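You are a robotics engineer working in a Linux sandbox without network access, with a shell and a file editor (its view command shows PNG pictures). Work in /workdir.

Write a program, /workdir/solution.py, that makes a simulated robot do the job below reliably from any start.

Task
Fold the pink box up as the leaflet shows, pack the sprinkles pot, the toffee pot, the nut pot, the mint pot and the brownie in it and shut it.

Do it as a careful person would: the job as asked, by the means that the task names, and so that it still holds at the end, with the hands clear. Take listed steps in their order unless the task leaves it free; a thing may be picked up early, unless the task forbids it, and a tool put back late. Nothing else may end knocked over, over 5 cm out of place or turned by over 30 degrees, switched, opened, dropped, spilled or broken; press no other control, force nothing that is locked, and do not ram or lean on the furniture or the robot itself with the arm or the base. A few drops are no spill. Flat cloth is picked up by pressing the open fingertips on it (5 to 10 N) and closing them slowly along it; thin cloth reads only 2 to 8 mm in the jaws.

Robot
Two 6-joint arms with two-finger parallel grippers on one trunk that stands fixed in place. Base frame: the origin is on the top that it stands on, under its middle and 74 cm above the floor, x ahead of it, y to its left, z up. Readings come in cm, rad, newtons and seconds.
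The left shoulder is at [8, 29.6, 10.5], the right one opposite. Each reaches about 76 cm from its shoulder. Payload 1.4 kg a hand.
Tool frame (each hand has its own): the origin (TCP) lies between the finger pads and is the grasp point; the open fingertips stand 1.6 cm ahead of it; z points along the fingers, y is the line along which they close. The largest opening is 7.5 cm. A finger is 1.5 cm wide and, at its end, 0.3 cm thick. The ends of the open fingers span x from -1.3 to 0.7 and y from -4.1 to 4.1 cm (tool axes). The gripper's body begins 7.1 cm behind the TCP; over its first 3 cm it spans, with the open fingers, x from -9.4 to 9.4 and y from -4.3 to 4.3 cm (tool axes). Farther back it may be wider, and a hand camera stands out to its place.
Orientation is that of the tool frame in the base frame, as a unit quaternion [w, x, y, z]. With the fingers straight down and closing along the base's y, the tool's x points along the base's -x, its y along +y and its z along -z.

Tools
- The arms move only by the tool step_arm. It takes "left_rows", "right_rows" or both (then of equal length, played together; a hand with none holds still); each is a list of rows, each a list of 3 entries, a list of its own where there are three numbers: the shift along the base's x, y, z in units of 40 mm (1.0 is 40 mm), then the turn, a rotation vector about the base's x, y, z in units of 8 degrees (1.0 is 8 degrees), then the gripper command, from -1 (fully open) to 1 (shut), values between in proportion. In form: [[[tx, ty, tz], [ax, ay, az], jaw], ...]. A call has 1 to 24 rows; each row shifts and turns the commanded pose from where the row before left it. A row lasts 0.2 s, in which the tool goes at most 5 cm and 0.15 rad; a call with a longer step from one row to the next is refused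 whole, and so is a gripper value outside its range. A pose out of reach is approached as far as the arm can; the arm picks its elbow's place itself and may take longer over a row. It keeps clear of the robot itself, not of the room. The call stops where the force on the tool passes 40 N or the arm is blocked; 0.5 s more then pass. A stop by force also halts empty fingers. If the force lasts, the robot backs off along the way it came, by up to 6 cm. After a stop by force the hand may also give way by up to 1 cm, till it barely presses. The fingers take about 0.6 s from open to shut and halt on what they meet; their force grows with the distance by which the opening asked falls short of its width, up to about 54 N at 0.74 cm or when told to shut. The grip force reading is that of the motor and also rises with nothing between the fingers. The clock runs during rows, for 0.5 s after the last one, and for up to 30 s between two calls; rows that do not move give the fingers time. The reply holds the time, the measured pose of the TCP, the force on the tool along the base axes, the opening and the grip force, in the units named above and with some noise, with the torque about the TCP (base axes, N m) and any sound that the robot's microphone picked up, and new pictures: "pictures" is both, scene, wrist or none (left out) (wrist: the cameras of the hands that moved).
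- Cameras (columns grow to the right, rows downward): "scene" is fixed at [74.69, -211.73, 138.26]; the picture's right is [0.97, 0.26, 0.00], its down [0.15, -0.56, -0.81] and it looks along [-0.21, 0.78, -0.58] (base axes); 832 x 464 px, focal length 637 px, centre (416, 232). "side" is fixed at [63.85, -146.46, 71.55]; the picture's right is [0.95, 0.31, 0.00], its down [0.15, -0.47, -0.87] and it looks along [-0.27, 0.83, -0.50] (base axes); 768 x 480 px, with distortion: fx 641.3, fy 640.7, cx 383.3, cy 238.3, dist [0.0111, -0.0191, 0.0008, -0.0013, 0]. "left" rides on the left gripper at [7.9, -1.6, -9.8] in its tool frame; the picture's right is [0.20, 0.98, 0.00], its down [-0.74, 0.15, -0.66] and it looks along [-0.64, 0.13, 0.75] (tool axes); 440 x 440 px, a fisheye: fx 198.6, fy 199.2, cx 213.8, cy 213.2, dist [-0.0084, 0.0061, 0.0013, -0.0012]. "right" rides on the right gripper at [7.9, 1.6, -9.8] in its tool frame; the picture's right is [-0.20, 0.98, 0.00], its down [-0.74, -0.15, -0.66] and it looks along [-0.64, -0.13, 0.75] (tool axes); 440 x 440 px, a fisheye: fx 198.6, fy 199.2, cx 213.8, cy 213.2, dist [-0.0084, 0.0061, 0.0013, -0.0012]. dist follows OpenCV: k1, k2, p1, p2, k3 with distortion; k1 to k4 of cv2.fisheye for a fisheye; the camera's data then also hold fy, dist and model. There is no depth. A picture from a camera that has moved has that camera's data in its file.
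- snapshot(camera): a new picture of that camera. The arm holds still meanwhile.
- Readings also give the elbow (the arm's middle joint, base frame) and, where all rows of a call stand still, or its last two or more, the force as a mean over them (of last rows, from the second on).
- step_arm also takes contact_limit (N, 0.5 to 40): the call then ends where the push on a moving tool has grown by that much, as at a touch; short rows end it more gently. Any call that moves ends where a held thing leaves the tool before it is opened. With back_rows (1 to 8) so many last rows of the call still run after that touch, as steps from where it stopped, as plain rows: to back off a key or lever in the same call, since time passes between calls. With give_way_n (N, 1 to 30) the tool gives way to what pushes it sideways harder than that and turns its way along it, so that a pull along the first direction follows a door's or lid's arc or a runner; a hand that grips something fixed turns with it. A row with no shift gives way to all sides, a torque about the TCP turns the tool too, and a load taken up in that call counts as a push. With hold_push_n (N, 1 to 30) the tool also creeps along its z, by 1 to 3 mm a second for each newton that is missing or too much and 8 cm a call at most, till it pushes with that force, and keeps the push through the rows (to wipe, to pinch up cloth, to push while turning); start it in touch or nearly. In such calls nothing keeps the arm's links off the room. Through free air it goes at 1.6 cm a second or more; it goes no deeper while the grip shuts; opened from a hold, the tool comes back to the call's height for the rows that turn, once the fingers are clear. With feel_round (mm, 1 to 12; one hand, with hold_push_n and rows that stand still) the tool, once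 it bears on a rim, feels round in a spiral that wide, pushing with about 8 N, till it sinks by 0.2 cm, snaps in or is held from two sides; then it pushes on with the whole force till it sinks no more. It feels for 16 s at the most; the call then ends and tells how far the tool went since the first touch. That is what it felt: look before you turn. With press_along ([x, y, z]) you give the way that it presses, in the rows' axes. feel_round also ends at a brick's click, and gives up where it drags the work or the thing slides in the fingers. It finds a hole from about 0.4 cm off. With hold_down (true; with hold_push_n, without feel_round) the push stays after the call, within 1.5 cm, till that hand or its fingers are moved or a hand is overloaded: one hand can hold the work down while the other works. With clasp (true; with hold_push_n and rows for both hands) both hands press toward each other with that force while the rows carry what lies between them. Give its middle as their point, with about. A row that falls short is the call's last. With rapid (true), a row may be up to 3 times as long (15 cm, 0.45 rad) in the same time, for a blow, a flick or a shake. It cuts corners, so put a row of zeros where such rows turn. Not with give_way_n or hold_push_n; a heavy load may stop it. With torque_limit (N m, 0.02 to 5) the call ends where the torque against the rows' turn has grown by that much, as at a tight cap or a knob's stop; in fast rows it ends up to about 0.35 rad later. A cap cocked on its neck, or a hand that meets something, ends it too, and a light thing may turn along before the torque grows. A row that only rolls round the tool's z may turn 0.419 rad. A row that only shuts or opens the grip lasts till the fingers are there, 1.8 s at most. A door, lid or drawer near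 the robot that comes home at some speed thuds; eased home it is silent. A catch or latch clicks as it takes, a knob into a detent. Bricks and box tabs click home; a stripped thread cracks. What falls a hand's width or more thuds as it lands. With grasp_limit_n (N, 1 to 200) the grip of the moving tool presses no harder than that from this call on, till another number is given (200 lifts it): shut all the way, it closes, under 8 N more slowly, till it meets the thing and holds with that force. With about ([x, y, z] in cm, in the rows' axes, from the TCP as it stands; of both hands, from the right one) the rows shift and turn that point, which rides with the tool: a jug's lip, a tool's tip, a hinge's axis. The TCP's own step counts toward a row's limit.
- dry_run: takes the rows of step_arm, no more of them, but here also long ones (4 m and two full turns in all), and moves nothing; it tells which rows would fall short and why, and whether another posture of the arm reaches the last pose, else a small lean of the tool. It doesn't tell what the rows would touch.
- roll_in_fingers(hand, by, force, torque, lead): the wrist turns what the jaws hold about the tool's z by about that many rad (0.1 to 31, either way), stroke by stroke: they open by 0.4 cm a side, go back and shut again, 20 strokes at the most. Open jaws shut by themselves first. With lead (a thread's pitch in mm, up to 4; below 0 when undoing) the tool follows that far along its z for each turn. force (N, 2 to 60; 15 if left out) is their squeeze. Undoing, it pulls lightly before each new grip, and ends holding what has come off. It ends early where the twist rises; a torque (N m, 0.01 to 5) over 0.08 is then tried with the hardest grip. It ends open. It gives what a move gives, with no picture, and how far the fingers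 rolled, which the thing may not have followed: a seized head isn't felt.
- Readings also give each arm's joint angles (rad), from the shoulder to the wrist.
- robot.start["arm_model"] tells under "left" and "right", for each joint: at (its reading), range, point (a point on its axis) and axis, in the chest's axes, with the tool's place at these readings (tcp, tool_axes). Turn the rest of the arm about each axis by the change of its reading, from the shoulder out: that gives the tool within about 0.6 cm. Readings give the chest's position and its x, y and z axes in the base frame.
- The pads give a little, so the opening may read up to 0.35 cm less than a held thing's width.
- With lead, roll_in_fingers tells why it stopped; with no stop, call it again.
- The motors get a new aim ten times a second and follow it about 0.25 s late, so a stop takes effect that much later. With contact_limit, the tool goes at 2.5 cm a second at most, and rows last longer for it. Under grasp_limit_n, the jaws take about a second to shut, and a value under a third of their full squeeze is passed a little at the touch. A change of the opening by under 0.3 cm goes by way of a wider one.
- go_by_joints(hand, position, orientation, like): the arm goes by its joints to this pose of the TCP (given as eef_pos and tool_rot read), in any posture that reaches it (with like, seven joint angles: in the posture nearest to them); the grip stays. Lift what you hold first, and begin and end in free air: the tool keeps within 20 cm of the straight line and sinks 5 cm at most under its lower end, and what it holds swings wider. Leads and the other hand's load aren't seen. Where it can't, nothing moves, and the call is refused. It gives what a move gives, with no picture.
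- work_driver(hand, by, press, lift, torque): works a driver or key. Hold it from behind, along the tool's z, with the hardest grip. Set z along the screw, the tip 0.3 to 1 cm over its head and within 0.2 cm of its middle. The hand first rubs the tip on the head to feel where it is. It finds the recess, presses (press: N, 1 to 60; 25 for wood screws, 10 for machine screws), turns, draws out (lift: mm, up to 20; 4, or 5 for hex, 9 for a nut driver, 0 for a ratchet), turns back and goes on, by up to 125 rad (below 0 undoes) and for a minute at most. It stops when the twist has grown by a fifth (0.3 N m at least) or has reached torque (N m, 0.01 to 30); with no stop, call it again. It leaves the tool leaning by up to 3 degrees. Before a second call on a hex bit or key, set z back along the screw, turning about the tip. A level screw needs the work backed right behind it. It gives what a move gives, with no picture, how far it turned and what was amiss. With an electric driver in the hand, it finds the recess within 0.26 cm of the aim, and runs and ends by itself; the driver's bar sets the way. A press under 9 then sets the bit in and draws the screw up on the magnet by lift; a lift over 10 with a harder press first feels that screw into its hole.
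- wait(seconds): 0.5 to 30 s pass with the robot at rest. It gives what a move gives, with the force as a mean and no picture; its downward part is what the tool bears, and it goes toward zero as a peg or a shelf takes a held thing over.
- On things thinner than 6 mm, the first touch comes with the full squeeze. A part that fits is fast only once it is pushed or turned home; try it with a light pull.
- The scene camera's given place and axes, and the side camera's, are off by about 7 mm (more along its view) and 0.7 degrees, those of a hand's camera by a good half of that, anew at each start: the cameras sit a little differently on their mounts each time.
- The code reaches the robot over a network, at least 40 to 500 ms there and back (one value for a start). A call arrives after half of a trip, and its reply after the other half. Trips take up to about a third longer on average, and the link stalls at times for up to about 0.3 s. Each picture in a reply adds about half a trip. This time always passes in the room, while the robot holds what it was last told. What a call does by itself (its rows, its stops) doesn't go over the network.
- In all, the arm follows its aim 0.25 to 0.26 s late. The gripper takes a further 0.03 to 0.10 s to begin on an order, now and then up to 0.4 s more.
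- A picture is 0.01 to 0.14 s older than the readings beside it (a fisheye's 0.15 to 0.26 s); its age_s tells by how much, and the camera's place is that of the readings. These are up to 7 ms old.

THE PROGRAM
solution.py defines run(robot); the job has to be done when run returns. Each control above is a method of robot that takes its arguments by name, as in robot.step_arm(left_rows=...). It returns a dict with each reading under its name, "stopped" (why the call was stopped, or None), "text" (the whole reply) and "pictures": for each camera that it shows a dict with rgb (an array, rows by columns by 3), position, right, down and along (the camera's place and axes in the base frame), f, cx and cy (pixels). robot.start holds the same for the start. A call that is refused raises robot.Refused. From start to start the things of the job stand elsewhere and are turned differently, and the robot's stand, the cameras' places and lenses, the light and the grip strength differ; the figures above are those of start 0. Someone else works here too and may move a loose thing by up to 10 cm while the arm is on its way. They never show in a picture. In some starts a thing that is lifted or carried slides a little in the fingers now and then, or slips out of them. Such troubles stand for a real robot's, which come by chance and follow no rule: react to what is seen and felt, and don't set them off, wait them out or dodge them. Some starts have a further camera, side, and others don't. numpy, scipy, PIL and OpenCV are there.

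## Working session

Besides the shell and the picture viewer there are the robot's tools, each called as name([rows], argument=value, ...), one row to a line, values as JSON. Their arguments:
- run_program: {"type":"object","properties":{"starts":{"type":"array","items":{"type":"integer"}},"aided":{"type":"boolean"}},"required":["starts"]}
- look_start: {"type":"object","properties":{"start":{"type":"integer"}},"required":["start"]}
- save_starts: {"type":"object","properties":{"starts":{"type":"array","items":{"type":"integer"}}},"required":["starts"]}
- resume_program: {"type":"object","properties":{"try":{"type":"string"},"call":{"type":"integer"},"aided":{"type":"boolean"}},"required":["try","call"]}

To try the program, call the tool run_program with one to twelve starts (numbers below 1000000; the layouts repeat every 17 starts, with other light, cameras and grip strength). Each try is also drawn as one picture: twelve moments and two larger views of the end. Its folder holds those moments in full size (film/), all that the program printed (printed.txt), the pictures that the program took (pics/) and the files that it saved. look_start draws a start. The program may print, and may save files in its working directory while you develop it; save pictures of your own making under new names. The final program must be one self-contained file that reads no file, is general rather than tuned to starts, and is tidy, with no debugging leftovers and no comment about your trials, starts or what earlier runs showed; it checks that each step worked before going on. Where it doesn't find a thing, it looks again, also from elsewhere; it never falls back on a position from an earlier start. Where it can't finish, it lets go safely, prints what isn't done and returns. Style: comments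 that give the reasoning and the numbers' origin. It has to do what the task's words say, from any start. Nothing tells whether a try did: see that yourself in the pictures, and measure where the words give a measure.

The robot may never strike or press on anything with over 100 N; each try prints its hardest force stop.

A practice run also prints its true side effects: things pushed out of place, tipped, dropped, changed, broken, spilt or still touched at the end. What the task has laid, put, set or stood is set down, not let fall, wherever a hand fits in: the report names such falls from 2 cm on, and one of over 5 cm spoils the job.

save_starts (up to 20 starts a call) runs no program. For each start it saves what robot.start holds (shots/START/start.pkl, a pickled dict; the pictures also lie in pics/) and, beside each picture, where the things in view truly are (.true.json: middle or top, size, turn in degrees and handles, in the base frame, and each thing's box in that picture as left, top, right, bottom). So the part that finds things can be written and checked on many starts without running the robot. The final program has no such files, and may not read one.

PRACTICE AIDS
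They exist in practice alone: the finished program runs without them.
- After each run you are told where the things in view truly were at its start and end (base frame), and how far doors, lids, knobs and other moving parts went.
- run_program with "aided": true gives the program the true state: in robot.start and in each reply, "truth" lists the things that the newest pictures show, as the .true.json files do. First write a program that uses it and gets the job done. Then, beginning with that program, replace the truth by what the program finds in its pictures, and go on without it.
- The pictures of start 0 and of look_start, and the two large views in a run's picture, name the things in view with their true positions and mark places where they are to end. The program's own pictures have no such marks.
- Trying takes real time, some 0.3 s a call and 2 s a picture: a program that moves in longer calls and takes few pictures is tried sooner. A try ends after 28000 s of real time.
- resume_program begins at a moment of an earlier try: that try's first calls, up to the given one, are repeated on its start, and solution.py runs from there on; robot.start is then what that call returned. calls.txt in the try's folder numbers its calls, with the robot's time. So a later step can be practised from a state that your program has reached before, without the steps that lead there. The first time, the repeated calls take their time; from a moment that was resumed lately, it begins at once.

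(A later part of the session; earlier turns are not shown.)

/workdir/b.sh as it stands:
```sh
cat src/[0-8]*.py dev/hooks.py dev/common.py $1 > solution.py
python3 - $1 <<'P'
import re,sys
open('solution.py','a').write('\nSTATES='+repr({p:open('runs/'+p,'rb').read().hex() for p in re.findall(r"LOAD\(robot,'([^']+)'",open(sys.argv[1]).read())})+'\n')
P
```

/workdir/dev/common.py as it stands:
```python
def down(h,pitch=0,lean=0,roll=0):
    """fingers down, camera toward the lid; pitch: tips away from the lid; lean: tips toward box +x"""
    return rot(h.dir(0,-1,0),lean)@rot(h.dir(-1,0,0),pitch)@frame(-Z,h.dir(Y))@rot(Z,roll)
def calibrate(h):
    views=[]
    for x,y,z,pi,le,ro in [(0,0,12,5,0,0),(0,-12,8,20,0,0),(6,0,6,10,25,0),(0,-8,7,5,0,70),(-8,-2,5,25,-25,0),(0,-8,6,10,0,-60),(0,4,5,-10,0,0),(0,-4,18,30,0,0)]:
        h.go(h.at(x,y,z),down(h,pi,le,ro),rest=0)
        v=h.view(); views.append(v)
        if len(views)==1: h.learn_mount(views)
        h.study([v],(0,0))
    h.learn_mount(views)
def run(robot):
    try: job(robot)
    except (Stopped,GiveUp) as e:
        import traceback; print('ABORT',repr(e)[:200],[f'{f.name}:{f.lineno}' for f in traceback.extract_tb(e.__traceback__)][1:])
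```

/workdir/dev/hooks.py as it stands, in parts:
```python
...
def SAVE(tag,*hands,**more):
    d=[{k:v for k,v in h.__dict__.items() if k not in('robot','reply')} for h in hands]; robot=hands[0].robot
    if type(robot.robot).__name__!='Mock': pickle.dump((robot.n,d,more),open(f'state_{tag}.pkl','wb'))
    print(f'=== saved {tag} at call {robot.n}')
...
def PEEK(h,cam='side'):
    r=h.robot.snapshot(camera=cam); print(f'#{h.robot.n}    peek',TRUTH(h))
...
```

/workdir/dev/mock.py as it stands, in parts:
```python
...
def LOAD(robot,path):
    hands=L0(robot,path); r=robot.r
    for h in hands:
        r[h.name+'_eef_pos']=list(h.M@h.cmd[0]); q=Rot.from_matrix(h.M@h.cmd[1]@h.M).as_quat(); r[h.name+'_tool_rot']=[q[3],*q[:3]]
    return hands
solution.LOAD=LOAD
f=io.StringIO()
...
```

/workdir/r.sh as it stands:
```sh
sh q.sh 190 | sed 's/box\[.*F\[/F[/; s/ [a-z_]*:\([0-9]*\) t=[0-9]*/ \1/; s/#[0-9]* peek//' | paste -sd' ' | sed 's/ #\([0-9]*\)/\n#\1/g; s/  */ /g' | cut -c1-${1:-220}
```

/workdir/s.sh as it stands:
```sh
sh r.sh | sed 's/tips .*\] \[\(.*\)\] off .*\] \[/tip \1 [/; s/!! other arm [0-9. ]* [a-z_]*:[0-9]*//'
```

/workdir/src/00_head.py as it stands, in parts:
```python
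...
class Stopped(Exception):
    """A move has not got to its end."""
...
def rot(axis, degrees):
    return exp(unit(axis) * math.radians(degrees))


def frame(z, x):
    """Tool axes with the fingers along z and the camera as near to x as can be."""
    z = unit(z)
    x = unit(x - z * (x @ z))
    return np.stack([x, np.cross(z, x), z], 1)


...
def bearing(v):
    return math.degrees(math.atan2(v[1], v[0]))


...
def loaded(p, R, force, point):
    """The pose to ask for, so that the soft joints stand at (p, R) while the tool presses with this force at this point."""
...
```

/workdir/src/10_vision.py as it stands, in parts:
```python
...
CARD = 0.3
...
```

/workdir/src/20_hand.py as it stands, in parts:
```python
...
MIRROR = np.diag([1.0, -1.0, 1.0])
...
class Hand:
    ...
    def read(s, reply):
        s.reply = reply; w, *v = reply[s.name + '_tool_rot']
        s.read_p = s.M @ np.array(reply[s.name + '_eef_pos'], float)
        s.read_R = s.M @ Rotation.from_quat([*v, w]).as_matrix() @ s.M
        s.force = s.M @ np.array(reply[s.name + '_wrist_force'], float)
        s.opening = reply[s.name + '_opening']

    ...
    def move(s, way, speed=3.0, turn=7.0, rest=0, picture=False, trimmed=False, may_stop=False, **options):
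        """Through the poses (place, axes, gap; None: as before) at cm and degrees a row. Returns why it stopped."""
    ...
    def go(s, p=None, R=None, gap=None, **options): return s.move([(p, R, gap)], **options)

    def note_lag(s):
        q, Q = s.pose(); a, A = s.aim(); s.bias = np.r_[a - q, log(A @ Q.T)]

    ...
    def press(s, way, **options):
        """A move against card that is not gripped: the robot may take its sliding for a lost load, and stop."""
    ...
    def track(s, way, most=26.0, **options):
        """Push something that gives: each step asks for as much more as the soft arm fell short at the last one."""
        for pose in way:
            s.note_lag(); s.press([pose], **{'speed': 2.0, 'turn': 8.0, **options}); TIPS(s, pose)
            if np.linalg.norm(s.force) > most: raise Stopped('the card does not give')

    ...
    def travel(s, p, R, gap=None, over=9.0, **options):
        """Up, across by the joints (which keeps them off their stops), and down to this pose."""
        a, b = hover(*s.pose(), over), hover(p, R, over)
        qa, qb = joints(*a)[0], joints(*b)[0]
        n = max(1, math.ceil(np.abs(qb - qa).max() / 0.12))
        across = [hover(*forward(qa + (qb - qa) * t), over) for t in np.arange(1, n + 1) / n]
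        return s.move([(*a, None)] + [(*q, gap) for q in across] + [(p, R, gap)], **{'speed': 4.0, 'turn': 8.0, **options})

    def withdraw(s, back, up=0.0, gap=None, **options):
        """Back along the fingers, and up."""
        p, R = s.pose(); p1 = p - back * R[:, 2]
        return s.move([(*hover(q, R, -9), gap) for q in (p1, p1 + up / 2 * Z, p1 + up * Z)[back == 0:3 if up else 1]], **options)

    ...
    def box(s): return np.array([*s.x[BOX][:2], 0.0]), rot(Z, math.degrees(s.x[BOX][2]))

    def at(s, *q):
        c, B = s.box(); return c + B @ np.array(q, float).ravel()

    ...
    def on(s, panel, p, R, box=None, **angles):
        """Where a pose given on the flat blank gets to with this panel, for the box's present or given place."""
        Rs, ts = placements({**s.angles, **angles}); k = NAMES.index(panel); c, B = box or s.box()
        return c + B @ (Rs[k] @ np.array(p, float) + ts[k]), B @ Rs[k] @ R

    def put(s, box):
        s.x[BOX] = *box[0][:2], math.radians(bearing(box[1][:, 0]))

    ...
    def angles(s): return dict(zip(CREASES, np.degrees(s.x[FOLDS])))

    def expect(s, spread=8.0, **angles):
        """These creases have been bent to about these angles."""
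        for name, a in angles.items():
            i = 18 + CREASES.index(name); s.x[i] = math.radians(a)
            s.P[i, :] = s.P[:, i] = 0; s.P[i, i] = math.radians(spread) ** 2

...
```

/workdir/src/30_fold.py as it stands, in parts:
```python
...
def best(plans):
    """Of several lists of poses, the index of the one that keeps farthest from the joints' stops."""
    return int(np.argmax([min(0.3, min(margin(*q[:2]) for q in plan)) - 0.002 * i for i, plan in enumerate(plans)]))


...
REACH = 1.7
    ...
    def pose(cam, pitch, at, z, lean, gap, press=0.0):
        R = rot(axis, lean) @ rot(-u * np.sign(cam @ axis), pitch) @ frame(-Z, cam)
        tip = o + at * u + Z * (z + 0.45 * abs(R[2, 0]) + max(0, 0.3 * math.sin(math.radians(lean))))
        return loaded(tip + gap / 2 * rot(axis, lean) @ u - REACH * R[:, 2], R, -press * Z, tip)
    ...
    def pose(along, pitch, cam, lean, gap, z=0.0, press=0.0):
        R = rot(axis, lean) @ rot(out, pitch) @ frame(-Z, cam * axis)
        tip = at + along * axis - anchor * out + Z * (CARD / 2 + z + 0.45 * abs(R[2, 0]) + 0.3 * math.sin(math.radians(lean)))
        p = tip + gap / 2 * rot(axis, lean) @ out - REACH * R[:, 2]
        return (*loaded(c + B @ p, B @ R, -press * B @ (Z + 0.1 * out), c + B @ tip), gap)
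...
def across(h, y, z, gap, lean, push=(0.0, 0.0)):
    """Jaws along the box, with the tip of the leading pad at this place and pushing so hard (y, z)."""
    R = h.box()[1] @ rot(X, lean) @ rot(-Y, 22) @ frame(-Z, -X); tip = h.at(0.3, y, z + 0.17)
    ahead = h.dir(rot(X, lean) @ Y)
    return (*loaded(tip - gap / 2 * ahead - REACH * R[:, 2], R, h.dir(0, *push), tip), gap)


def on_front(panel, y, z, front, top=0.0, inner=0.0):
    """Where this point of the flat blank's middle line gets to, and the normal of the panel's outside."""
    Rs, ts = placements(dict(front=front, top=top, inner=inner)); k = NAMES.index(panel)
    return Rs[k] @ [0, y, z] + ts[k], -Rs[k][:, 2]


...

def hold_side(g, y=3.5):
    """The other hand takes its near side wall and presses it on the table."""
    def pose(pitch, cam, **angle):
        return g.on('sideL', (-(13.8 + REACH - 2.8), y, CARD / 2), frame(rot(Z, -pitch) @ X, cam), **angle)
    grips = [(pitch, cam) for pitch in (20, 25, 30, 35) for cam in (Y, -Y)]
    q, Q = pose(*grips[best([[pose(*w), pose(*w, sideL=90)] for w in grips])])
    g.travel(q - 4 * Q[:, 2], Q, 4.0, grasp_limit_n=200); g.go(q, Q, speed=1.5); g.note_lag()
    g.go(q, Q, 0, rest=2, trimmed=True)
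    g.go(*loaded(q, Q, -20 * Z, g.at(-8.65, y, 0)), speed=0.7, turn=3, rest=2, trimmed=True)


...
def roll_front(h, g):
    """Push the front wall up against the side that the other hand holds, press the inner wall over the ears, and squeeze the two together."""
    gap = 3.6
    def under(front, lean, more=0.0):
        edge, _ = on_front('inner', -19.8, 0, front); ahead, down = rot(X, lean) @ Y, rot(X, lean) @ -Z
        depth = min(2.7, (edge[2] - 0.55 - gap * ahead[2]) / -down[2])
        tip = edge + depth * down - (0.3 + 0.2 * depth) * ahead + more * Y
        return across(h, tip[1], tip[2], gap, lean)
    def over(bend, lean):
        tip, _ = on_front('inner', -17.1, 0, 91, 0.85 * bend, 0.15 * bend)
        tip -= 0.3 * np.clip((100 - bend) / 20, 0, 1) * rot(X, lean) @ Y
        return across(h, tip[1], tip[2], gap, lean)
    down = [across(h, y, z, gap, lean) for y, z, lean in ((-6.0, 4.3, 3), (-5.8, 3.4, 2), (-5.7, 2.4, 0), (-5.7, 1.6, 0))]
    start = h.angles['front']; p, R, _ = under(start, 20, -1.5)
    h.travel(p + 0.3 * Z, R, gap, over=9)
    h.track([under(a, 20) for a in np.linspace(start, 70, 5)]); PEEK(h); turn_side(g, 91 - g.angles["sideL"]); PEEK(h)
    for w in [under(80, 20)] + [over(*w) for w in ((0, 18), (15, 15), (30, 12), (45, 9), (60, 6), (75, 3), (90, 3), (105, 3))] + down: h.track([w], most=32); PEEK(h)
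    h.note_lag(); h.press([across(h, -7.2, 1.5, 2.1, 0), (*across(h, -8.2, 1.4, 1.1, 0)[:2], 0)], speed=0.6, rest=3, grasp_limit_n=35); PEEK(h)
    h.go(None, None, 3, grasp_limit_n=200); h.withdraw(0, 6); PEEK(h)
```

resume_program(try="046_start3", call=207, aided=true)

```text
start 3: the program ran to its end; ended at 505 s after 60 calls; force stops 0; side effects: kit box inner is still touched; kit box right side is still touched; picture: runs/054_start3/film.png
truly, at the start (base frame, cm): pink box middle [28.0, -39.6, 0.2], turned 65.0 degrees; sprinkles pot middle [63.9, -45.2, 1.4], turned -133.0 degrees; pink box inside top [27.8, -39.6, 0.3], turned 65.0 degrees; toffee pot middle [25.9, -4.9, 1.4], turned -165.0 degrees; nut pot middle [50.9, -29.2, 1.4], turned 129.0 degrees; mint pot middle [53.1, -51.7, 1.4], turned 152.0 degrees; brownie middle [54.9, -60.0, 1.2], turned -46.0 degrees; pink box left side middle [23.2, -49.8, 0.2], turned to 0.0 degrees (shut 90.0, open 0.0); pink box left back ear middle [12.6, -44.8, 0.2], turned to 0.0 degrees (shut 90.0, open 0.0); black shaft seal middle [28.3, 15.6, 0.7], turned -43.0 degrees; pink box left front ear middle [33.8, -54.8, 0.2], turned to -0.0 degrees (shut 90.0, open 0.0); pink box back wall middle [17.4, -34.6, 0.2], turned to -0.0 degrees (shut 90.0, open 0.0); pink box left lid wing middle [2.6, -39.0, 0.2], turned to 0.0 degrees (shut 90.0, open 0.0); pink box front wall middle [38.6, -44.6, 0.2], turned to -0.0 degrees (shut 90.0, open 0.0); pink box lid middle [7.2, -29.9, 0.2], turned to 0.0 degrees (shut 90.0, open 0.0); pink box wall top middle [41.2, -45.9, 0.2], turned to -0.0 degrees (shut 90.0, open 0.0)
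truly, at the end (base frame, cm): pink box middle [24.4, -28.2, 0.2], turned 39.0 degrees; sprinkles pot middle [63.9, -45.2, 1.4], turned -133.0 degrees; pink box inside top [24.3, -28.1, 0.4], turned 39.0 degrees; toffee pot middle [25.2, -2.5, 1.4], turned 168.0 degrees; nut pot middle [50.9, -29.2, 1.4], turned 129.0 degrees; mint pot middle [54.5, -53.9, 1.4], turned 150.0 degrees; brownie middle [54.9, -60.0, 1.2], turned -46.0 degrees; pink box inner wall middle [29.8, -34.9, 6.2], turned to 61.5 degrees (shut 90.0, open 0.0); pink box right side middle [31.0, -22.8, 2.8], turned to 91.8 degrees (shut 90.0, open 0.0); pink box wall top middle [31.4, -36.9, 5.4], turned to 40.5 degrees (shut 90.0, open 0.0); pink box front wall middle [30.8, -36.2, 2.7], turned to 65.7 degrees (shut 90.0, open 0.0); pink box left front ear middle [25.3, -39.2, 3.4], turned to 83.9 degrees (shut 90.0, open 0.0); pink box right back ear middle [22.6, -16.3, 2.6], turned to 56.9 degrees (shut 90.0, open 0.0); pink box right front ear middle [34.3, -31.6, 2.8], turned to 88.9 degrees (shut 90.0, open 0.0); pink box back wall middle [17.0, -19.1, 0.2], turned to 0.6 degrees (shut 90.0, open 0.0); pink box left side middle [17.3, -33.9, 2.8], turned to 80.0 degrees (shut 90.0, open 0.0)
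truly, parts that move: pink box left side turns from 90 (shut) to 0 (open) degrees: 0 at the start, 0 to 90.6 on the way, 80 at the end; pink box left back ear turns from 90 (shut) to 0 (open) degrees: 0 at the start, 0 to 73.9 on the way, 73.8 at the end; pink box left front ear turns from 90 (shut) to 0 (open) degrees: -0 at the start, -0 to 117.7 on the way, 83.9 at the end; pink box back wall turns from 90 (shut) to 0 (open) degrees: -0 at the start, -0 to 0.6 on the way, 0.6 at the end; pink box left lid wing turns from 90 (shut) to 0 (open) degrees: 0 at the start, 0 to 1.2 on the way, 1.2 at the end; pink box front wall turns from 90 (shut) to 0 (open) degrees: -0 at the start, -0 to 90.6 on the way, 65.7 at the end; pink box lid turns from 90 (shut) to 0 (open) degrees: 0 at the start, -0.1 to 0 on the way, -0 at the end; pink box wall top turns from 90 (shut) to 0 (open) degrees: -0 at the start, -0 to 70.3 on the way, 40.5 at the end
R=57 earFL=94 earFR=90 front=90 inner=44 sideL=87 sideR=92 top=69
   !! other arm 4.7 5 5 roll_front:911
#253r roll_front:911  t=495 box[-0.26 -7.27  5.57] err[ 0.53 -1.45  0.49] r[-4.2 -1.5  0.1] F[ 0. -4.  7.] o=3.63/3.60 g=2.1  
      tips [ 0.4 -8.9  3.8] [ 0.4 -5.3  4.1] off [ 0.1  0.6 -0.4] [ 0.1  0.7 -0.3]
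#254    peek BOX[24.2,-28.1,0.2] 38 tilt0 earBR=57 earFL=93 earFR=90 front=90 inner=52 sideL=87 sideR=92 top=70
   !! other arm 4.6 5 5 roll_front:911
#255r roll_front:911  t=496 box[-0.26 -7.27  5.05] err[ 0.6  -1.05  0.46] r[-2.5 -1.7  0.2] F[ 0. -4.  6.] o=3.63/3.60 g=3.8  
      tips [ 0.4 -9.   3.4] [ 0.4 -5.4  3.6] off [ 0.1  0.4 -0.1] [0.1 0.4 0. ]
#256    peek BOX[24.2,-28.1,0.2] 38 tilt0 earBR=57 earFL=93 earFR=90 front=90 inner=59 sideL=87 sideR=92 top=70
   !! other arm 4.2 5 5 roll_front:911
#257r roll_front:911  t=497 box[-0.29 -7.29  4.23] err[ 0.63 -0.83  0.54] r[-2.  -2.1  0.6] F[ 1. -3.  6.] o=3.61/3.60 g=2.3  
      tips [ 0.4 -9.1  2.6] [ 0.3 -5.5  2.7] off [0.1 0.2 0.1] [0.  0.2 0.1]
#258    peek BOX[24.2,-28.1,0.2] 38 tilt0 earBR=57 earFL=92 earFR=90 front=90 inner=70 sideL=87 sideR=92 top=70
   !! other arm 4.4 5 5 roll_front:911
#259r roll_front:911  t=498 box[-0.39 -7.36  3.32] err[ 0.57 -0.67  0.51] r[-1.8 -1.8  0.6] F[ 1. -1.  5.] o=3.6/3.60 g=2.4  
      tips [ 0.2 -9.2  1.7] [ 0.2 -5.6  1.7] off [-0.1  0.1 -0. ] [-0.1  0.1 -0. ]
#260    peek BOX[24.2,-28.1,0.2] 38 tilt0 earBR=57 earFL=92 earFR=90 front=90 inner=76 sideL=88 sideR=92 top=70
   !! other arm 4.8 5 5 roll_front:912
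#261r roll_front:912  t=500 box[-0.43 -8.23  3.11] err[0. 0. 0.] r[0. 0. 0.] F[1. 1. 0.] o=2.36/2.10 g=0.5 stopped in row 5 (right hand): the held thing left the tool; the commanded pose is now the measured one 
#262r roll_front:912  t=501 box[-0.5  -8.24  2.84] err[ 0.39 -0.64  0.1 ] r[-1.6 -0.9 -0.2] F[-0.  0.  1.] o=1.92/2.10 g=3.2  
#263r roll_front:912  t=503 box[-0.7  -8.69  2.74] err[ 0.19 -0.59  0.09] r[-1.4 -0.4 -0.4] F[ 3. -2.  3.] o=0.88/0.00 g=35.1  
#264    peek BOX[24.2,-28.0,0.2] 38 tilt0 earBR=57 earFL=90 earFR=90 front=90 inner=111 sideL=88 sideR=92 top=69
#265r roll_front:913  t=504 box[-0.86 -8.    2.72] err[0.02 0.12 0.07] r[ 0.5 -0.2 -0.3] F[1. 0. 1.] o=2.97/3.00 g=0.2  
#266r roll_front:913  t=505 box[-0.66 -8.66  8.59] err[ 0.2  -0.65 -0.14] r[-1.8 -0.7 -0.2] F[1. 0. 0.] o=2.94/3.00 g=0.0  
#267    peek BOX[24.4,-28.2,0.2] 39 tilt1 earBR=57 earFL=84 earFR=89 front=66 inner=62 sideL=80 sideR=92 top=41
=== saved d at call 267
```

```bash
cd /workdir && sh s.sh
```

```text
runs/054_start3 23:37:27
#208r 872 F[-1 -1 1] o=0.03/0.00 g=35.2 
#209r 873 F[-6 1 1] o=0.03/0.00 g=35.3 earFL=70 front=13 sideL=88 sideR=65
#211r 874 F[-0 -1 1] o=0.03/0.00 g=35.6 earFL=63 front=25 sideL=75 sideR=65
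#213r 875 F[-0 0 -1] o=0.03/0.00 g=35.1 
#214r 1026 F[ 1 1 -2] o=7.48/7.50 g=0.2 
#215r 1026 F[-1 -2 2] o=7.48/7.50 g=0.2 
#216l 1027 F[-3 1 8] o=0.0/0.00 g=39.2 
#217l 1027 F[-0 -1 -1] o=7.48/7.50 g=0.1 
#218 fit l 70/93+193/298 box[23.8 28 ] 140.4 | T: earFL=63 sideL=75 sideR=64
#219l 884 F[-1 -1 1] o=3.98/4.00 g=0.1 
#220l 884 F[-0 5 1] o=3.98/4.00 g=0.1 
#221l 885 F[ 1 -2 -0] o=0.23/0.00 g=57.0 
#222l 886 F[-1 -1 19] o=0.22/0.00 g=56.7 earFL=63 earFR=61 front=27 sideL=75 sideR=65
#224r 1030 F[-1 2 -2] o=7.48/7.50 g=0.1 
#225 fit r 95/95+128/193 box[ 24.8 -27.7] 39.5 sideR=69~1.1 front=30~1.1 | T: earFL=63 earFR=61 front=27 sideR=65 === saved a at call 225
#226r 909 F[1 0 2] o=3.59/3.60 g=0.1 
#227r 910 F[ 1 -3 1] o=3.59/3.60 g=0.1 tip  0.3 -18.6 2.3 [-0 -0.3 -0.4]
#228r 910 F[ 0 -3 -0] o=3.59/3.60 g=0.0 tip  0.4 -17.7 4  [ 0.1 -0.4 -0.2]
#229r 910 F[ 0 -5 2] o=3.56/3.60 g=0.0 tip  0.4 -16.6 5.3 [ 0.1 -0.6 -0.2]
#230r 910 F[ 1 -2 1] o=3.58/3.60 g=0.0 tip  0.3 -14.3 6.8 [0 0.2 0.1]
#231r 910 F[ 1 -4 0] o=3.58/3.60 g=0.0 tip  0.2 -12.6 7.5 [-0.1 0.2 0.1] earFL=78 earFR=78 front=66 inner=4 sideL=66 sideR=64 top=5
#233l 892 F[ 2 6 10] o=0.22/0.00 g=56.9 earFL=78 earFR=89 front=67 inner=4 sideR=92 top=5
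#235r 911 F[-1 -3 1] o=3.58/3.60 g=0.1 tip  0.2 -11.1 8  [-0.1 -0.1 0 ] earFL=83 earFR=89 front=75 inner=4 sideR=92 top=5
#237r 911 F[-0 -3 0] o=3.58/3.60 g=0.1 tip  0.3 -9.3 8.2 [-0 0.1 -0 ] earFL=89 earFR=90 front=88 inner=4 sideL=66 sideR=92 top=5
#239r 911 F[ 0 -4 2] o=3.58/3.60 g=0.2 tip  0.3 -8.9 8.1 [ 0 -0.2 -0 ] earFL=92 earFR=90 front=90 inner=4 sideL=66 sideR=92 top=6
#241r 911 F[-1 -6 4] o=3.58/3.60 g=0.0 tip  0.4 -8.5 8  [ 0.1 -0.5 0.1] earFL=94 earFR=90 front=91 inner=8 sideL=66 sideR=92 top=11
#243r 911 F[-2 -6 7] o=3.56/3.60 g=0.1 tip  0.5 -8 7.6 [ 0.2 -0.5 0.1] earFL=98 earFR=90 front=91 inner=11 sideL=66 sideR=92 top=23
#245r 911 F[-1 -5 6] o=3.55/3.60 g=0.0 tip  0.5 -7.2 7.1 [ 0.2 -0.2 0.1] earFL=107 earFR=90 front=91 inner=11 sideL=69 sideR=92 top=44
#247r 911 F[-2 -6 9] o=3.55/3.60 g=0.0 tip  0.4 -6.9 6.5 [ 0.1 -0.2 0.1] earFL=114 earFR=90 front=91 inner=11 sideL=75 sideR=92 top=59
#249r 911 F[-4 -5 18] o=3.55/3.60 g=0.0 tip  0.4 -6.7 6  [ 0.1 -0.3 0.3] earFL=118 earFR=90 front=90 inner=17 sideL=82 sideR=92 top=67
#251r 911 F[-3 -5 20] o=3.55/3.60 g=0.0 tip  0.3 -6.4 5  [ 0 -0.2 0.1] earFL=94 earFR=90 front=90 inner=44 sideL=87 sideR=92 top=69 
#253r 911 F[ 0 -4 7] o=3.63/3.60 g=2.1 tip  0.4 -5.3 4.1 [ 0.1 0.7 -0.3] earFL=93 earFR=90 front=90 inner=52 sideL=87 sideR=92 top=70 
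#255r 911 F[ 0 -4 6] o=3.63/3.60 g=3.8 tip  0.4 -5.4 3.6 [0.1 0.4 0 ] earFL=93 earFR=90 front=90 inner=59 sideL=87 sideR=92 top=70 
#257r 911 F[ 1 -3 6] o=3.61/3.60 g=2.3 tip  0.3 -5.5 2.7 [0 0.2 0.1] earFL=92 earFR=90 front=90 inner=70 sideL=87 sideR=92 top=70 
#259r 911 F[ 1 -1 5] o=3.6/3.60 g=2.4 tip  0.2 -5.6 1.7 [-0.1 0.1 -0 ] earFL=92 earFR=90 front=90 inner=76 sideL=88 sideR=92 top=70 
#261r 912 F[1 1 0] o=2.36/2.10 g=0.5 stopped in row 5 (right hand): the held thing left the tool; the commanded pose is now the mea
#262r 912 F[-0 0 1] o=1.92/2.10 g=3.2 
#263r 912 F[ 3 -2 3] o=0.88/0.00 g=35.1 earFL=90 earFR=90 front=90 inner=111 sideL=88 sideR=92 top=69
#265r 913 F[1 0 1] o=2.97/3.00 g=0.2 
#266r 913 F[1 0 0] o=2.94/3.00 g=0.0 tilt1 earFL=84 earFR=89 front=66 inner=62 sideL=80 sideR=92 top=41 === saved d at call 267
```

```bash
cd /workdir
python3 - <<'E'
s=open('src/30_fold.py').read()
a=s.index('    for w in [under(80, 20)]')
s=s[:a]+'''    h.track([under(80, 20)] + [over(*w) for w in ((0, 18), (15, 15), (30, 12), (45, 9), (60, 6), (75, 3), (90, 3), (105, 3))], most=32); PEEK(h)
    p, R = g.pose(); g.go(p, R, speed=1, turn=3); g.go(None, None, 2.5); PEEK(h)
    for w in down: h.track([w], most=32); PEEK(h)
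    h.note_lag(); h.press([across(h, -7.2, 1.7, 2.1, 0), (*across(h, -8.2, 1.1, 1.1, 0)[:2], 0)], speed=0.6, rest=3, grasp_limit_n=35); PEEK(h)
    h.go(None, None, 3, grasp_limit_n=200); h.withdraw(0, 6); PEEK(h)
'''
s=s.replace("(-5.7, 2.4, 0), (-5.7, 1.6, 0))]","(-5.7, 2.4, 0))]")
open('src/30_fold.py','w').write(s)
E
cat > dev/e1.py <<'E'
def job(robot):
    h,g=LOAD(robot,'054_start3/state_a.pkl')
    roll_front(h,g)
    SAVE('d',h,g)
E
sh b.sh dev/e1.py; python3 dev/mock.py 3 | grep -v 'other arm [345]'
```

```text
mock done
```

resume_program(try="054_start3", call=225, aided=true)

```text
start 3: the program ran to its end; ended at 492 s after 18 calls; force stops 1, the hardest at 44 N; side effects: kit box right side is still touched; kit box inner is still touched; picture: runs/055_start3/film.png
truly, at the start (base frame, cm): pink box middle [28.0, -39.6, 0.2], turned 65.0 degrees; sprinkles pot middle [63.9, -45.2, 1.4], turned -133.0 degrees; pink box inside top [27.8, -39.6, 0.3], turned 65.0 degrees; toffee pot middle [25.9, -4.9, 1.4], turned -165.0 degrees; nut pot middle [50.9, -29.2, 1.4], turned 129.0 degrees; mint pot middle [53.1, -51.7, 1.4], turned 152.0 degrees; brownie middle [54.9, -60.0, 1.2], turned -46.0 degrees; pink box left side middle [23.2, -49.8, 0.2], turned to 0.0 degrees (shut 90.0, open 0.0); pink box left back ear middle [12.6, -44.8, 0.2], turned to 0.0 degrees (shut 90.0, open 0.0); black shaft seal middle [28.3, 15.6, 0.7], turned -43.0 degrees; pink box left front ear middle [33.8, -54.8, 0.2], turned to -0.0 degrees (shut 90.0, open 0.0); pink box back wall middle [17.4, -34.6, 0.2], turned to -0.0 degrees (shut 90.0, open 0.0); pink box left lid wing middle [2.6, -39.0, 0.2], turned to 0.0 degrees (shut 90.0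, open 0.0); pink box front wall middle [38.6, -44.6, 0.2], turned to -0.0 degrees (shut 90.0, open 0.0); pink box lid middle [7.2, -29.9, 0.2], turned to 0.0 degrees (shut 90.0, open 0.0); pink box wall top middle [41.2, -45.9, 0.2], turned to -0.0 degrees (shut 90.0, open 0.0)
truly, at the end (base frame, cm): pink box middle [23.8, -27.0, 0.2], turned 37.0 degrees; sprinkles pot middle [63.9, -45.2, 1.4], turned -133.0 degrees; pink box inside top [23.7, -26.9, 0.3], turned 37.0 degrees; toffee pot middle [25.2, -2.5, 1.4], turned 168.0 degrees; nut pot middle [50.9, -29.2, 1.4], turned 129.0 degrees; mint pot middle [54.5, -53.9, 1.4], turned 150.0 degrees; brownie middle [54.9, -60.0, 1.2], turned -46.0 degrees; pink box wall top middle [29.3, -34.2, 5.6], turned to 11.4 degrees (shut 90.0, open 0.0); pink box right side middle [30.6, -21.8, 2.7], turned to 92.0 degrees (shut 90.0, open 0.0); pink box inner wall middle [28.8, -33.5, 8.3], turned to 8.2 degrees (shut 90.0, open 0.0); pink box front wall middle [29.4, -34.3, 2.7], turned to 90.5 degrees (shut 90.0, open 0.0); pink box right back ear middle [22.4, -15.2, 2.6], turned to 59.9 degrees (shut 90.0, open 0.0); pink box left front ear middle [23.5, -38.1, 3.7], turned to 93.9 degrees (shut 90.0, open 0.0); pink box back wall middle [16.7, -17.7, 0.2], turned to -0.0 degrees (shut 90.0, open 0.0); pink box left side middle [16.1, -32.9, 2.5], turned to 66.3 degrees (shut 90.0, open 0.0); pink box left back ear middle [12.3, -23.8, 3.6], turned to 73.7 degrees (shut 90.0, open 0.0)
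truly, parts that move: pink box left side turns from 90 (shut) to 0 (open) degrees: 0 at the start, 0 to 87.6 on the way, 66.3 at the end; pink box left back ear turns from 90 (shut) to 0 (open) degrees: 0 at the start, 0 to 73.9 on the way, 73.7 at the end; pink box left front ear turns from 90 (shut) to 0 (open) degrees: -0 at the start, -0 to 95.3 on the way, 93.9 at the end; pink box back wall turns from 90 (shut) to 0 (open) degrees: -0 at the start, -0 to 0.2 on the way, -0 at the end; pink box left lid wing turns from 90 (shut) to 0 (open) degrees: 0 at the start, 0 to 1.2 on the way, 1.2 at the end; pink box front wall turns from 90 (shut) to 0 (open) degrees: -0 at the start, -0 to 90.7 on the way, 90.5 at the end; pink box lid turns from 90 (shut) to 0 (open) degrees: 0 at the start, -0.1 to 0 on the way, -0 at the end; pink box wall top turns from 90 (shut) to 0 (open) degrees: -0 at the start, -0 to 15.9 on the way, 11.4 at the end
l turn_side:892   t=484 box[-9.65  3.71  3.18] err[ 1.94 -2.07  0.41] r[-5.2 -4.9  0.8] F[ 3. -4. 15.] o=0.18/0.00 g=56.6  
#234    peek BOX[24.2,-27.7,0.2] 39 tilt0 earBL=74 earBR=60 earFL=78 earFR=89 front=66 inner=4 sideR=92 top=5
#235r roll_front:911  t=485 box[ -0.37 -13.03   8.91] err[-0.02 -0.51 -0.01] r[-1.2 -0.3  0.9] F[-1. -4.  2.] o=3.53/3.60 g=0.0  
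      tips [  0.3 -14.1   6.8] [  0.3 -10.8   8. ] off [-0.   0.3  0.1] [-0.   0.2  0.1]
#236r roll_front:911  t=486 box[ -0.35 -11.67   9.15] err[-0.04 -0.51  0.02] r[-1.1 -0.7  0.8] F[ 0. -4.  2.] o=3.53/3.60 g=0.1  
      tips [  0.3 -12.9   7.1] [ 0.3 -9.5  8.2] off [-0.  0.  0.] [-0.  -0.1  0. ]
#237r roll_front:911  t=487 box[ -0.28 -10.88   9.21] err[ 0.   -0.5   0.04] r[-1.3 -0.5  1. ] F[ 0. -4.  1.] o=3.53/3.60 g=0.1  
      tips [  0.4 -12.2   7.2] [ 0.3 -8.8  8.1] off [0.1 0.  0. ] [ 0. -0.  0.]
#238r roll_front:911  t=488 box[ -0.28 -10.5    9.13] err[ 0.05 -0.82  0.09] r[-1.9 -0.8  1. ] F[-0. -4.  3.] o=3.54/3.60 g=0.0  
      tips [  0.4 -11.9   7.2] [ 0.4 -8.5  7.9] off [ 0.1 -0.3  0.1] [ 0.1 -0.4  0. ]
#239r roll_front:911  t=488 box[ -0.15 -10.1    8.96] err[ 0.22 -1.4   0.26] r[-3.9 -1.1  1.3] F[-1. -6.  5.] o=3.57/3.60 g=0.0  
      tips [  0.5 -11.7   7.2] [ 0.5 -8.1  7.6] off [ 0.2 -0.6  0.2] [ 0.2 -0.7  0.1]
#240r roll_front:911  t=489 box[-0.01 -9.95  8.56] err[ 0.54 -2.36  0.44] r[-6.4 -1.6  1.5] F[-2. -8.  9.] o=3.53/3.60 g=0.0  
      tips [  0.7 -11.6   6.9] [ 0.6 -8.1  7.1] off [ 0.4 -1.   0.3] [ 0.3 -1.1  0.1]
#241r roll_front:911  t=490 box[  0.15 -10.01   8.08] err[ 1.03 -3.78  0.66] r[-10.1  -2.4   2.3] F[ -2. -10.  12.] o=3.52/3.60 g=0.0  
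      tips [  0.8 -11.8   6.5] [ 0.8 -8.3  6.5] off [ 0.5 -1.5  0.3] [ 0.5 -1.6  0.1]
   !! other arm 4.8 5 5 roll_front:911
#242r roll_front:911  t=491 box[ 0.07 -9.69  7.31] err[ 1.42 -5.18  0.8 ] r[-13.9  -3.2   2.3] F[ -4. -13.  21.] o=3.46/3.60 g=0.0  
      tips [  0.7 -11.4   5.8] [ 0.7 -8.   5.7] off [ 0.4 -1.5  0.3] [ 0.4 -1.6  0. ]
   !! other arm 4.0 5 5 roll_front:911
#243r roll_front:911  t=492 box[  0.2  -10.04   7.07] err[0. 0. 0.] r[0. 0. 0.] F[-1. -2. -0.] o=3.73/3.60 g=0.1 stopped in row 1 (right hand): the force on the tool passed its limit at 44 N (the readings are from after the 
ABORT Stopped('stopped in row 1 (right hand): the force on the tool passed its limit at 44 N (the readings are from after the stop); the commanded pose is now the measured one') ['job:1027', 'roll_front:911', 'track:473', 'press:468']
```

```bash
cd /workdir && sh s.sh | tail -22
```

```text
runs/055_start3 23:42:17
#226r 909 F[ 0 0 -0] o=3.58/3.60 g=0.0 
#227r 910 F[ 1 -4 -1] o=3.58/3.60 g=0.1 tip  0.3 -18.3 2.4 [-0 0.1 -0.3]
#228r 910 F[ 0 -4 1] o=3.57/3.60 g=0.2 tip  0.4 -18 3.9 [ 0.1 -0.7 -0.3]
#229r 910 F[-1 -7 3] o=3.55/3.60 g=0.0 tip  0.5 -17 5.3 [ 0.2 -1 -0.2]
#230r 910 F[ 1 -4 1] o=3.53/3.60 g=0.0 tip  0.3 -14.2 6.7 [-0 0.3 0 ]
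#231r 910 F[ 0 -3 -0] o=3.53/3.60 g=0.1 tip  0.2 -12.5 7.6 [-0.1 0.3 0.1] earFL=78 earFR=77 front=65 inner=4 sideL=66 sideR=65 top=4
#233l 892 F[ 3 -4 15] o=0.18/0.00 g=56.6 earFL=78 earFR=89 front=66 inner=4 sideR=92 top=5
#235r 911 F[-1 -4 2] o=3.53/3.60 g=0.0 tip  0.3 -10.8 8  [-0 0.2 0.1]
#236r 911 F[ 0 -4 2] o=3.53/3.60 g=0.1 tip  0.3 -9.5 8.2 [-0 -0.1 0 ]
#237r 911 F[ 0 -4 1] o=3.53/3.60 g=0.1 tip  0.3 -8.8 8.1 [ 0 -0 0]
#238r 911 F[-0 -4 3] o=3.54/3.60 g=0.0 tip  0.4 -8.5 7.9 [ 0.1 -0.4 0 ]
#239r 911 F[-1 -6 5] o=3.57/3.60 g=0.0 tip  0.5 -8.1 7.6 [ 0.2 -0.7 0.1]
#240r 911 F[-2 -8 9] o=3.53/3.60 g=0.0 tip  0.6 -8.1 7.1 [ 0.3 -1.1 0.1]
#241r 911 F[ -2 -10 12] o=3.52/3.60 g=0.0 tip  0.8 -8.3 6.5 [ 0.5 -1.6 0.1] 
#242r 911 F[ -4 -13 21] o=3.46/3.60 g=0.0 tip  0.7 -8 5.7 [ 0.4 -1.6 0 ] 
#243r 911 F[-1 -2 -0] o=3.73/3.60 g=0.1 stopped in row 1 (right hand): the force on the tool passed its limit at 44 N (the readings ABORT Stopped('stopped in row 1 (right hand): the force on the tool passed its limit at 
```

```bash
cd /workdir
python3 - <<'E'
s=open('src/30_fold.py').read()
a=s.index('def hold_side(')
s=s[:a]+'''class SideHold:
    """The other hand holds its near side wall and presses it on the table; its readings tell if the box slides."""
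    def __init__(s, g, y=3.5):
        s.g, s.y, s.p = g, y, (-(13.8 + REACH - 2.8), y, CARD / 2)
        grips = [frame(rot(Z, -pitch) @ X, cam) for pitch in (20, 25, 30, 35) for cam in (Y, -Y)]
        s.R = grips[best([[g.on('sideL', s.p, R), g.on('sideL', s.p, R, sideL=90)] for R in grips])]
        q, Q = g.on('sideL', s.p, s.R)
        g.travel(q - 4 * Q[:, 2], Q, 4.0, grasp_limit_n=200); g.go(q, Q, speed=1.5); g.note_lag()
        g.go(q, Q, 0, rest=2, trimmed=True); s.stand(g.angles['sideL'])

    def stand(s, degrees, force=24):
        g = s.g; way = [g.on('sideL', s.p, s.R, sideL=a) for a in np.linspace(g.angles['sideL'], degrees, 4)[1:]]
        g.move([(*loaded(*w, -force * Z, g.at(-8.65, s.y, 0)), 0) for w in way], speed=1.0, turn=4, rest=1, trimmed=True)
        g.expect(2, sideL=degrees)

    def crease(s, h):
        """The point of the wall's crease under the jaws, and the crease's bearing, as the first hand sees them."""
        s.g.read(h.reply); p, R = s.g.pose(); R = R @ s.R.T
        return MIRROR @ (p + R @ [-8.65 - s.p[0], 0, 0]), bearing(MIRROR @ R[:, 1])

    def tie(s, h): s.tied = h.box(), s.crease(h)

    def follow(s, h):
        ((c, B), (p0, a0)), (p, a) = s.tied, s.crease(h); H = rot(Z, a - a0)
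        h.put((p + H @ (c - p0), H @ B)); print('      follow', B.T @ (h.box()[0] - c), round(a - a0, 1))


def roll_front(h, hold):
    """Push the front wall up against the side that the other hand holds, press the inner wall over the ears, and squeeze the two together."""
    gap = 3.6
    def under(front, lean, gap, more=0.0):
        edge, _ = on_front('inner', -19.8, 0, front); ahead, down = rot(X, lean) @ Y, rot(X, lean) @ -Z
        depth = min(1.7, (edge[2] - 0.55 - gap * ahead[2]) / -down[2])
        tip = edge + depth * down - (0.3 + 0.2 * depth) * ahead + more * Y
        return across(h, tip[1], tip[2], gap, lean)
    def over(bend):
        tip, _ = on_front('inner', np.interp(bend, (0, 70), (-18.2, -17.0)), 0, 91, 0.85 * bend, 0.15 * bend); lean = max(3, 18 - bend / 5)
        tip -= 0.3 * np.clip((100 - bend) / 20, 0, 1) * rot(X, lean) @ Y
        return across(h, tip[1], tip[2], gap, lean)
    def bent():
        p, R = h.pose(); c, B = h.box(); tip = B.T @ (p + REACH * R[:, 2] - c) + (gap / 2 + 0.3) * Y
        return math.degrees(math.atan2(tip[1] + 9.15, tip[2] - 5.5))
    def step(pose): h.track([pose], most=32); hold.follow(h)
    hold.tie(h); start = h.angles['front']; p, R, _ = under(start, 35, 0, -1.5)
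    h.travel(p + 0.3 * Z, R, 0, over=9)
    for front, lean, opening in ((start, 35, 0), (start / 2 + 23, 30, 0), (46, 26, 0), (58, 22, gap), (70, 20, gap)): step(under(front, lean, opening))
    PEEK(h); hold.stand(92); h.read(hold.g.reply); hold.follow(h); PEEK(h)
    step(under(80, 20, gap)); step(over(0))
    for _ in range(14):
        bend = bent(); print('      bend', round(bend)); PEEK(h)
        if bend > 95: break
        step(over(max(bend, 0) + 17))
    else: raise Stopped('the inner wall does not go over')
    g = hold.g; p, R = g.pose(); g.go(p, R, speed=1, turn=3); g.go(None, None, 2.5); PEEK(h)
    for y, z, lean in ((-6.0, 4.3, 3), (-5.8, 3.4, 2), (-5.7, 2.4, 0)): h.track([across(h, y, z, gap, lean)], most=32); PEEK(h)
    h.note_lag(); h.press([across(h, -7.2, 1.7, 2.1, 0), (*across(h, -8.2, 1.1, 1.1, 0)[:2], 0)], speed=0.6, rest=3, grasp_limit_n=35); PEEK(h)
    h.go(None, None, 3, grasp_limit_n=200); h.withdraw(0, 6); PEEK(h)
'''
open('src/30_fold.py','w').write(s)
E
cat > dev/e1.py <<'E'
def job(robot):
    h,g=LOAD(robot,'054_start3/state_a.pkl')
    hold=SideHold.__new__(SideHold); hold.g,hold.y,hold.p=g,3.5,(-(13.8 + REACH - 2.8), 3.5, CARD / 2)
    grips = [frame(rot(Z, -pitch) @ X, cam) for pitch in (20, 25, 30, 35) for cam in (Y, -Y)]
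    hold.R = grips[best([[g.on('sideL', hold.p, R), g.on('sideL', hold.p, R, sideL=90)] for R in grips])]
    roll_front(h,hold)
    SAVE('d',h,g)
E
sed -i 's/; s\/!! other/; s\/ follow\/ f\/; s\/!! other/' s.sh
sh b.sh dev/e1.py; python3 dev/mock.py 3 | grep -v 'other arm [345]'
```

```text
   !! margin -0.18 row 22 of 23 roll_front:922 [-0.56  0.8   1.13  1.72  1.05 -1.3 ]
   !! margin -0.11 row 0 of 1 step:920 [-0.55  0.74  1.26  1.65  1.05 -1.28]
   !! margin -0.77 row 27 of 30 step:920 [-2.1   1.26  0.24  2.31  1.44 -1.95]
   !! margin -0.74 row 0 of 1 step:920 [-2.18  1.22  0.24  2.28  1.42 -1.98]
   !! margin -0.71 row 0 of 1 step:920 [-2.19  1.19  0.24  2.25  1.4  -2.01]
   !! margin -0.73 row 1 of 2 step:920 [-2.21  1.15  0.24  2.27  1.4  -2.03]
   !! margin -0.74 row 0 of 1 step:920 [-2.23  1.14  0.24  2.28  1.42 -2.06]
   !! margin -0.52 row 0 of 1 step:920 [-2.25  0.9   0.68  2.06  1.41 -2.09]
   !! margin -0.36 row 0 of 1 step:920 [-2.28  0.74  0.95  1.89  1.39 -2.13]
   !! margin -0.21 row 0 of 1 step:920 [-2.3   0.62  1.16  1.75  1.37 -2.17]
   !! margin -0.14 row 0 of 1 step:920 [-2.33  0.54  1.31  1.63  1.34 -2.2 ]
   !! margin -0.17 row 0 of 1 step:920 [-2.35  0.49  1.41  1.54  1.32 -2.23]
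   !! margin -0.17 row 0 of 1 step:920 [-2.35  0.48  1.45  1.51  1.32 -2.23]
   !! margin -0.17 row 0 of 1 step:920 [-2.35  0.48  1.47  1.49  1.32 -2.23]
   !! margin -0.18 row 0 of 1 roll_front:932 [-2.36  0.47  1.5   1.47  1.32 -2.24]
   !! margin -0.19 row 0 of 1 roll_front:932 [-2.37  0.46  1.56  1.42  1.31 -2.25]
   !! margin -0.21 row 0 of 1 roll_front:932 [-2.38  0.44  1.62  1.35  1.3  -2.27]
   !! margin -0.2 row 0 of 5 roll_front:933 [-2.37  0.45  1.62  1.34  1.29 -2.26]
   !! margin -0.19 row 0 of 5 roll_front:933 [-2.36  0.48  1.61  1.32  1.29 -2.25]
   !! margin -0.19 row 0 of 1 roll_front:934 [-2.36  0.49  1.6   1.31  1.29 -2.25]
   !! margin -0.19 row 0 of 2 roll_front:934 [-2.36  0.46  1.52  1.42  1.29 -2.25]
mock done
```

```bash
cd /workdir && python3 - <<'E'
s=open('dev/mock.py').read()
s=s.replace("    return hands\nsolution.LOAD","    for h in hands: h.read(r)\n    return hands\nsolution.LOAD")
open('dev/mock.py','w').write(s)
s=open('src/30_fold.py').read()
s=s.replace("under(start, 35, 0, -1.5)","under(start, 24, 0, -1.5)").replace("((start, 35, 0), (start / 2 + 23, 30, 0), (46, 26, 0), (58, 22, gap)","((start, 24, 0), (start / 2 + 23, 23, 0), (46, 22, 0), (58, 20, gap)")
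open('src/30_fold.py','w').write(s)
E
sh b.sh dev/e1.py; python3 dev/mock.py 3 | grep -v 'other arm [345]'
```

```text
mock done
```

resume_program(try="054_start3", call=225, aided=true)

```text
start 3: the program ran to its end; ended at 496 s after 29 calls; force stops 0; side effects: kit box inner is still touched; kit box right side is still touched; picture: runs/056_start3/film.png
truly, at the start (base frame, cm): pink box middle [28.0, -39.6, 0.2], turned 65.0 degrees; sprinkles pot middle [63.9, -45.2, 1.4], turned -133.0 degrees; pink box inside top [27.8, -39.6, 0.3], turned 65.0 degrees; toffee pot middle [25.9, -4.9, 1.4], turned -165.0 degrees; nut pot middle [50.9, -29.2, 1.4], turned 129.0 degrees; mint pot middle [53.1, -51.7, 1.4], turned 152.0 degrees; brownie middle [54.9, -60.0, 1.2], turned -46.0 degrees; pink box left side middle [23.2, -49.8, 0.2], turned to 0.0 degrees (shut 90.0, open 0.0); pink box left back ear middle [12.6, -44.8, 0.2], turned to 0.0 degrees (shut 90.0, open 0.0); black shaft seal middle [28.3, 15.6, 0.7], turned -43.0 degrees; pink box left front ear middle [33.8, -54.8, 0.2], turned to -0.0 degrees (shut 90.0, open 0.0); pink box back wall middle [17.4, -34.6, 0.2], turned to -0.0 degrees (shut 90.0, open 0.0); pink box left lid wing middle [2.6, -39.0, 0.2], turned to 0.0 degrees (shut 90.0, open 0.0); pink box front wall middle [38.6, -44.6, 0.2], turned to -0.0 degrees (shut 90.0, open 0.0); pink box lid middle [7.2, -29.9, 0.2], turned to 0.0 degrees (shut 90.0, open 0.0); pink box wall top middle [41.2, -45.9, 0.2], turned to -0.0 degrees (shut 90.0, open 0.0)
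truly, at the end (base frame, cm): pink box middle [24.1, -27.7, 0.1], turned 38.0 degrees; sprinkles pot middle [63.9, -45.2, 1.4], turned -133.0 degrees; pink box inside top [24.0, -27.6, 0.3], turned 38.0 degrees; toffee pot middle [25.2, -2.5, 1.4], turned 168.0 degrees; nut pot middle [50.9, -29.2, 1.4], turned 129.0 degrees; mint pot middle [54.5, -53.9, 1.4], turned 150.0 degrees; brownie middle [54.9, -60.0, 1.2], turned -46.0 degrees; pink box wall top middle [29.6, -34.6, 5.4], turned to 69.1 degrees (shut 90.0, open 0.0); pink box right side middle [30.8, -22.4, 2.7], turned to 92.0 degrees (shut 90.0, open 0.0); pink box inner wall middle [27.8, -32.4, 5.7], turned to 15.0 degrees (shut 90.0, open 0.0); pink box front wall middle [29.8, -34.9, 2.7], turned to 90.4 degrees (shut 90.0, open 0.0); pink box right front ear middle [34.0, -31.1, 2.6], turned to 90.2 degrees (shut 90.0, open 0.0); pink box right back ear middle [22.5, -15.9, 2.6], turned to 59.9 degrees (shut 90.0, open 0.0); pink box left front ear middle [23.6, -37.5, 3.0], turned to 120.7 degrees (shut 90.0, open 0.0); pink box back wall middle [16.8, -18.5, 0.2], turned to 0.1 degrees (shut 90.0, open 0.0); pink box left side middle [17.1, -33.3, 2.7], turned to 81.8 degrees (shut 90.0, open 0.0)
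truly, parts that move: pink box left side turns from 90 (shut) to 0 (open) degrees: 0 at the start, 0 to 81.8 on the way, 81.8 at the end; pink box left back ear turns from 90 (shut) to 0 (open) degrees: 0 at the start, 0 to 73.8 on the way, 73.8 at the end; pink box left front ear turns from 90 (shut) to 0 (open) degrees: -0 at the start, -0 to 120.7 on the way, 120.7 at the end; pink box back wall turns from 90 (shut) to 0 (open) degrees: -0 at the start, -0 to 0.1 on the way, 0.1 at the end; pink box left lid wing turns from 90 (shut) to 0 (open) degrees: 0 at the start, 0 to 0 on the way, 0 at the end; pink box front wall turns from 90 (shut) to 0 (open) degrees: -0 at the start, -0 to 90.7 on the way, 90.4 at the end; pink box lid turns from 90 (shut) to 0 (open) degrees: 0 at the start, 0 to 0 on the way, 0 at the end; pink box wall top turns from 90 (shut) to 0 (open) degrees: -0 at the start, -0 to 69.1 on the way, 69.1 at the end
8.1  7.2] off [ 0.5 -1.   0.2] [ 0.5 -1.1  0. ]
      follow [0.11 0.01 0.  ] 0.4
      bend 41
#243    peek BOX[24.2,-27.7,0.2] 39 tilt0 earBR=60 earFL=95 earFR=90 front=90 inner=8 sideL=66 sideR=92 top=16
#244r step:920        t=490 box[ 0.13 -9.97  8.61] err[ 1.14 -2.75  0.52] r[-7.4 -2.9  1.2] F[ 2. -6.  8.] o=3.54/3.60 g=0.0  
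      tips [  0.8 -11.6   6.9] [ 0.8 -8.1  7.2] off [ 0.5 -1.1  0.2] [ 0.5 -1.1  0. ]
      follow [0.11 0.01 0.  ] 0.4
      bend 41
#245    peek BOX[24.2,-27.7,0.1] 39 tilt0 earBR=60 earFL=95 earFR=90 front=91 inner=8 sideL=66 sideR=92 top=15
#246r step:920        t=491 box[ 0.14 -9.79  8.41] err[ 1.61 -3.59  0.45] r[-9.2 -3.9  1. ] F[ 2. -7. 10.] o=3.53/3.60 g=0.1  
      tips [  0.8 -11.4   6.7] [ 0.8 -7.9  7. ] off [ 0.5 -0.9  0. ] [ 0.5 -0.9 -0.1]
      follow [0.11 0.01 0.  ] 0.4
      bend 49
#247    peek BOX[24.2,-27.7,0.1] 38 tilt0 earBR=60 earFL=98 earFR=90 front=91 inner=8 sideL=66 sideR=92 top=22
#248r step:920        t=492 box[ 0.08 -9.12  8.04] err[ 2.01 -3.88  0.34] r[-9.8 -5.6  1.3] F[  3. -10.   7.] o=3.51/3.60 g=0.2  
      tips [  0.8 -10.8   6.4] [ 0.7 -7.3  6.6] off [ 0.5 -0.3 -0.1] [ 0.4 -0.4 -0.1]
      follow [0.11 0.01 0.  ] 0.4
      bend 66
#249    peek BOX[24.1,-27.7,0.2] 38 tilt0 earBR=60 earFL=108 earFR=90 front=91 inner=9 sideL=69 sideR=92 top=47
   !! other arm 4.4 5 5 step:920
#250r step:920        t=493 box[ 0.04 -8.71  7.67] err[ 2.38 -4.06  0.54] r[-10.3  -6.7   2.4] F[  1. -10.  12.] o=3.51/3.60 g=0.0  
      tips [  0.7 -10.4   6. ] [ 0.7 -6.9  6.2] off [ 0.4 -0.2  0.2] [ 0.4 -0.2  0.2]
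      follow [0.11 0.02 0.  ] 0.5
      bend 77
#251    peek BOX[24.1,-27.7,0.1] 38 tilt0 earBR=60 earFL=116 earFR=90 front=91 inner=8 sideL=75 sideR=92 top=63
   !! other arm 4.0 5 5 step:920
#252r step:920        t=494 box[-0.08 -8.49  7.26] err[ 2.62 -4.23  0.8 ] r[-10.7  -7.3   2.3] F[  1. -10.  19.] o=3.51/3.60 g=0.0  
      tips [  0.6 -10.2   5.6] [ 0.6 -6.7  5.8] off [ 0.3 -0.1  0.3] [ 0.3 -0.2  0.3]
      follow [0.11 0.03 0.  ] 0.5
      bend 86
#253    peek BOX[24.1,-27.7,0.1] 38 tilt0 earBR=60 earFL=118 earFR=90 front=91 inner=11 sideL=78 sideR=92 top=67
   !! other arm 3.7 5 5 step:920
#254r step:920        t=496 box[-0.17 -8.41  6.92] err[ 2.77 -4.38  1.14] r[-11.1  -7.6   1.7] F[ -0. -11.  33.] o=3.51/3.60 g=0.0  
      tips [  0.5 -10.1   5.3] [ 0.5 -6.6  5.4] off [ 0.2 -0.2  0.4] [ 0.2 -0.2  0.3]
ABORT Stopped('the card does not give') ['job:1049', 'roll_front:929', 'step:920', 'track:474']
```

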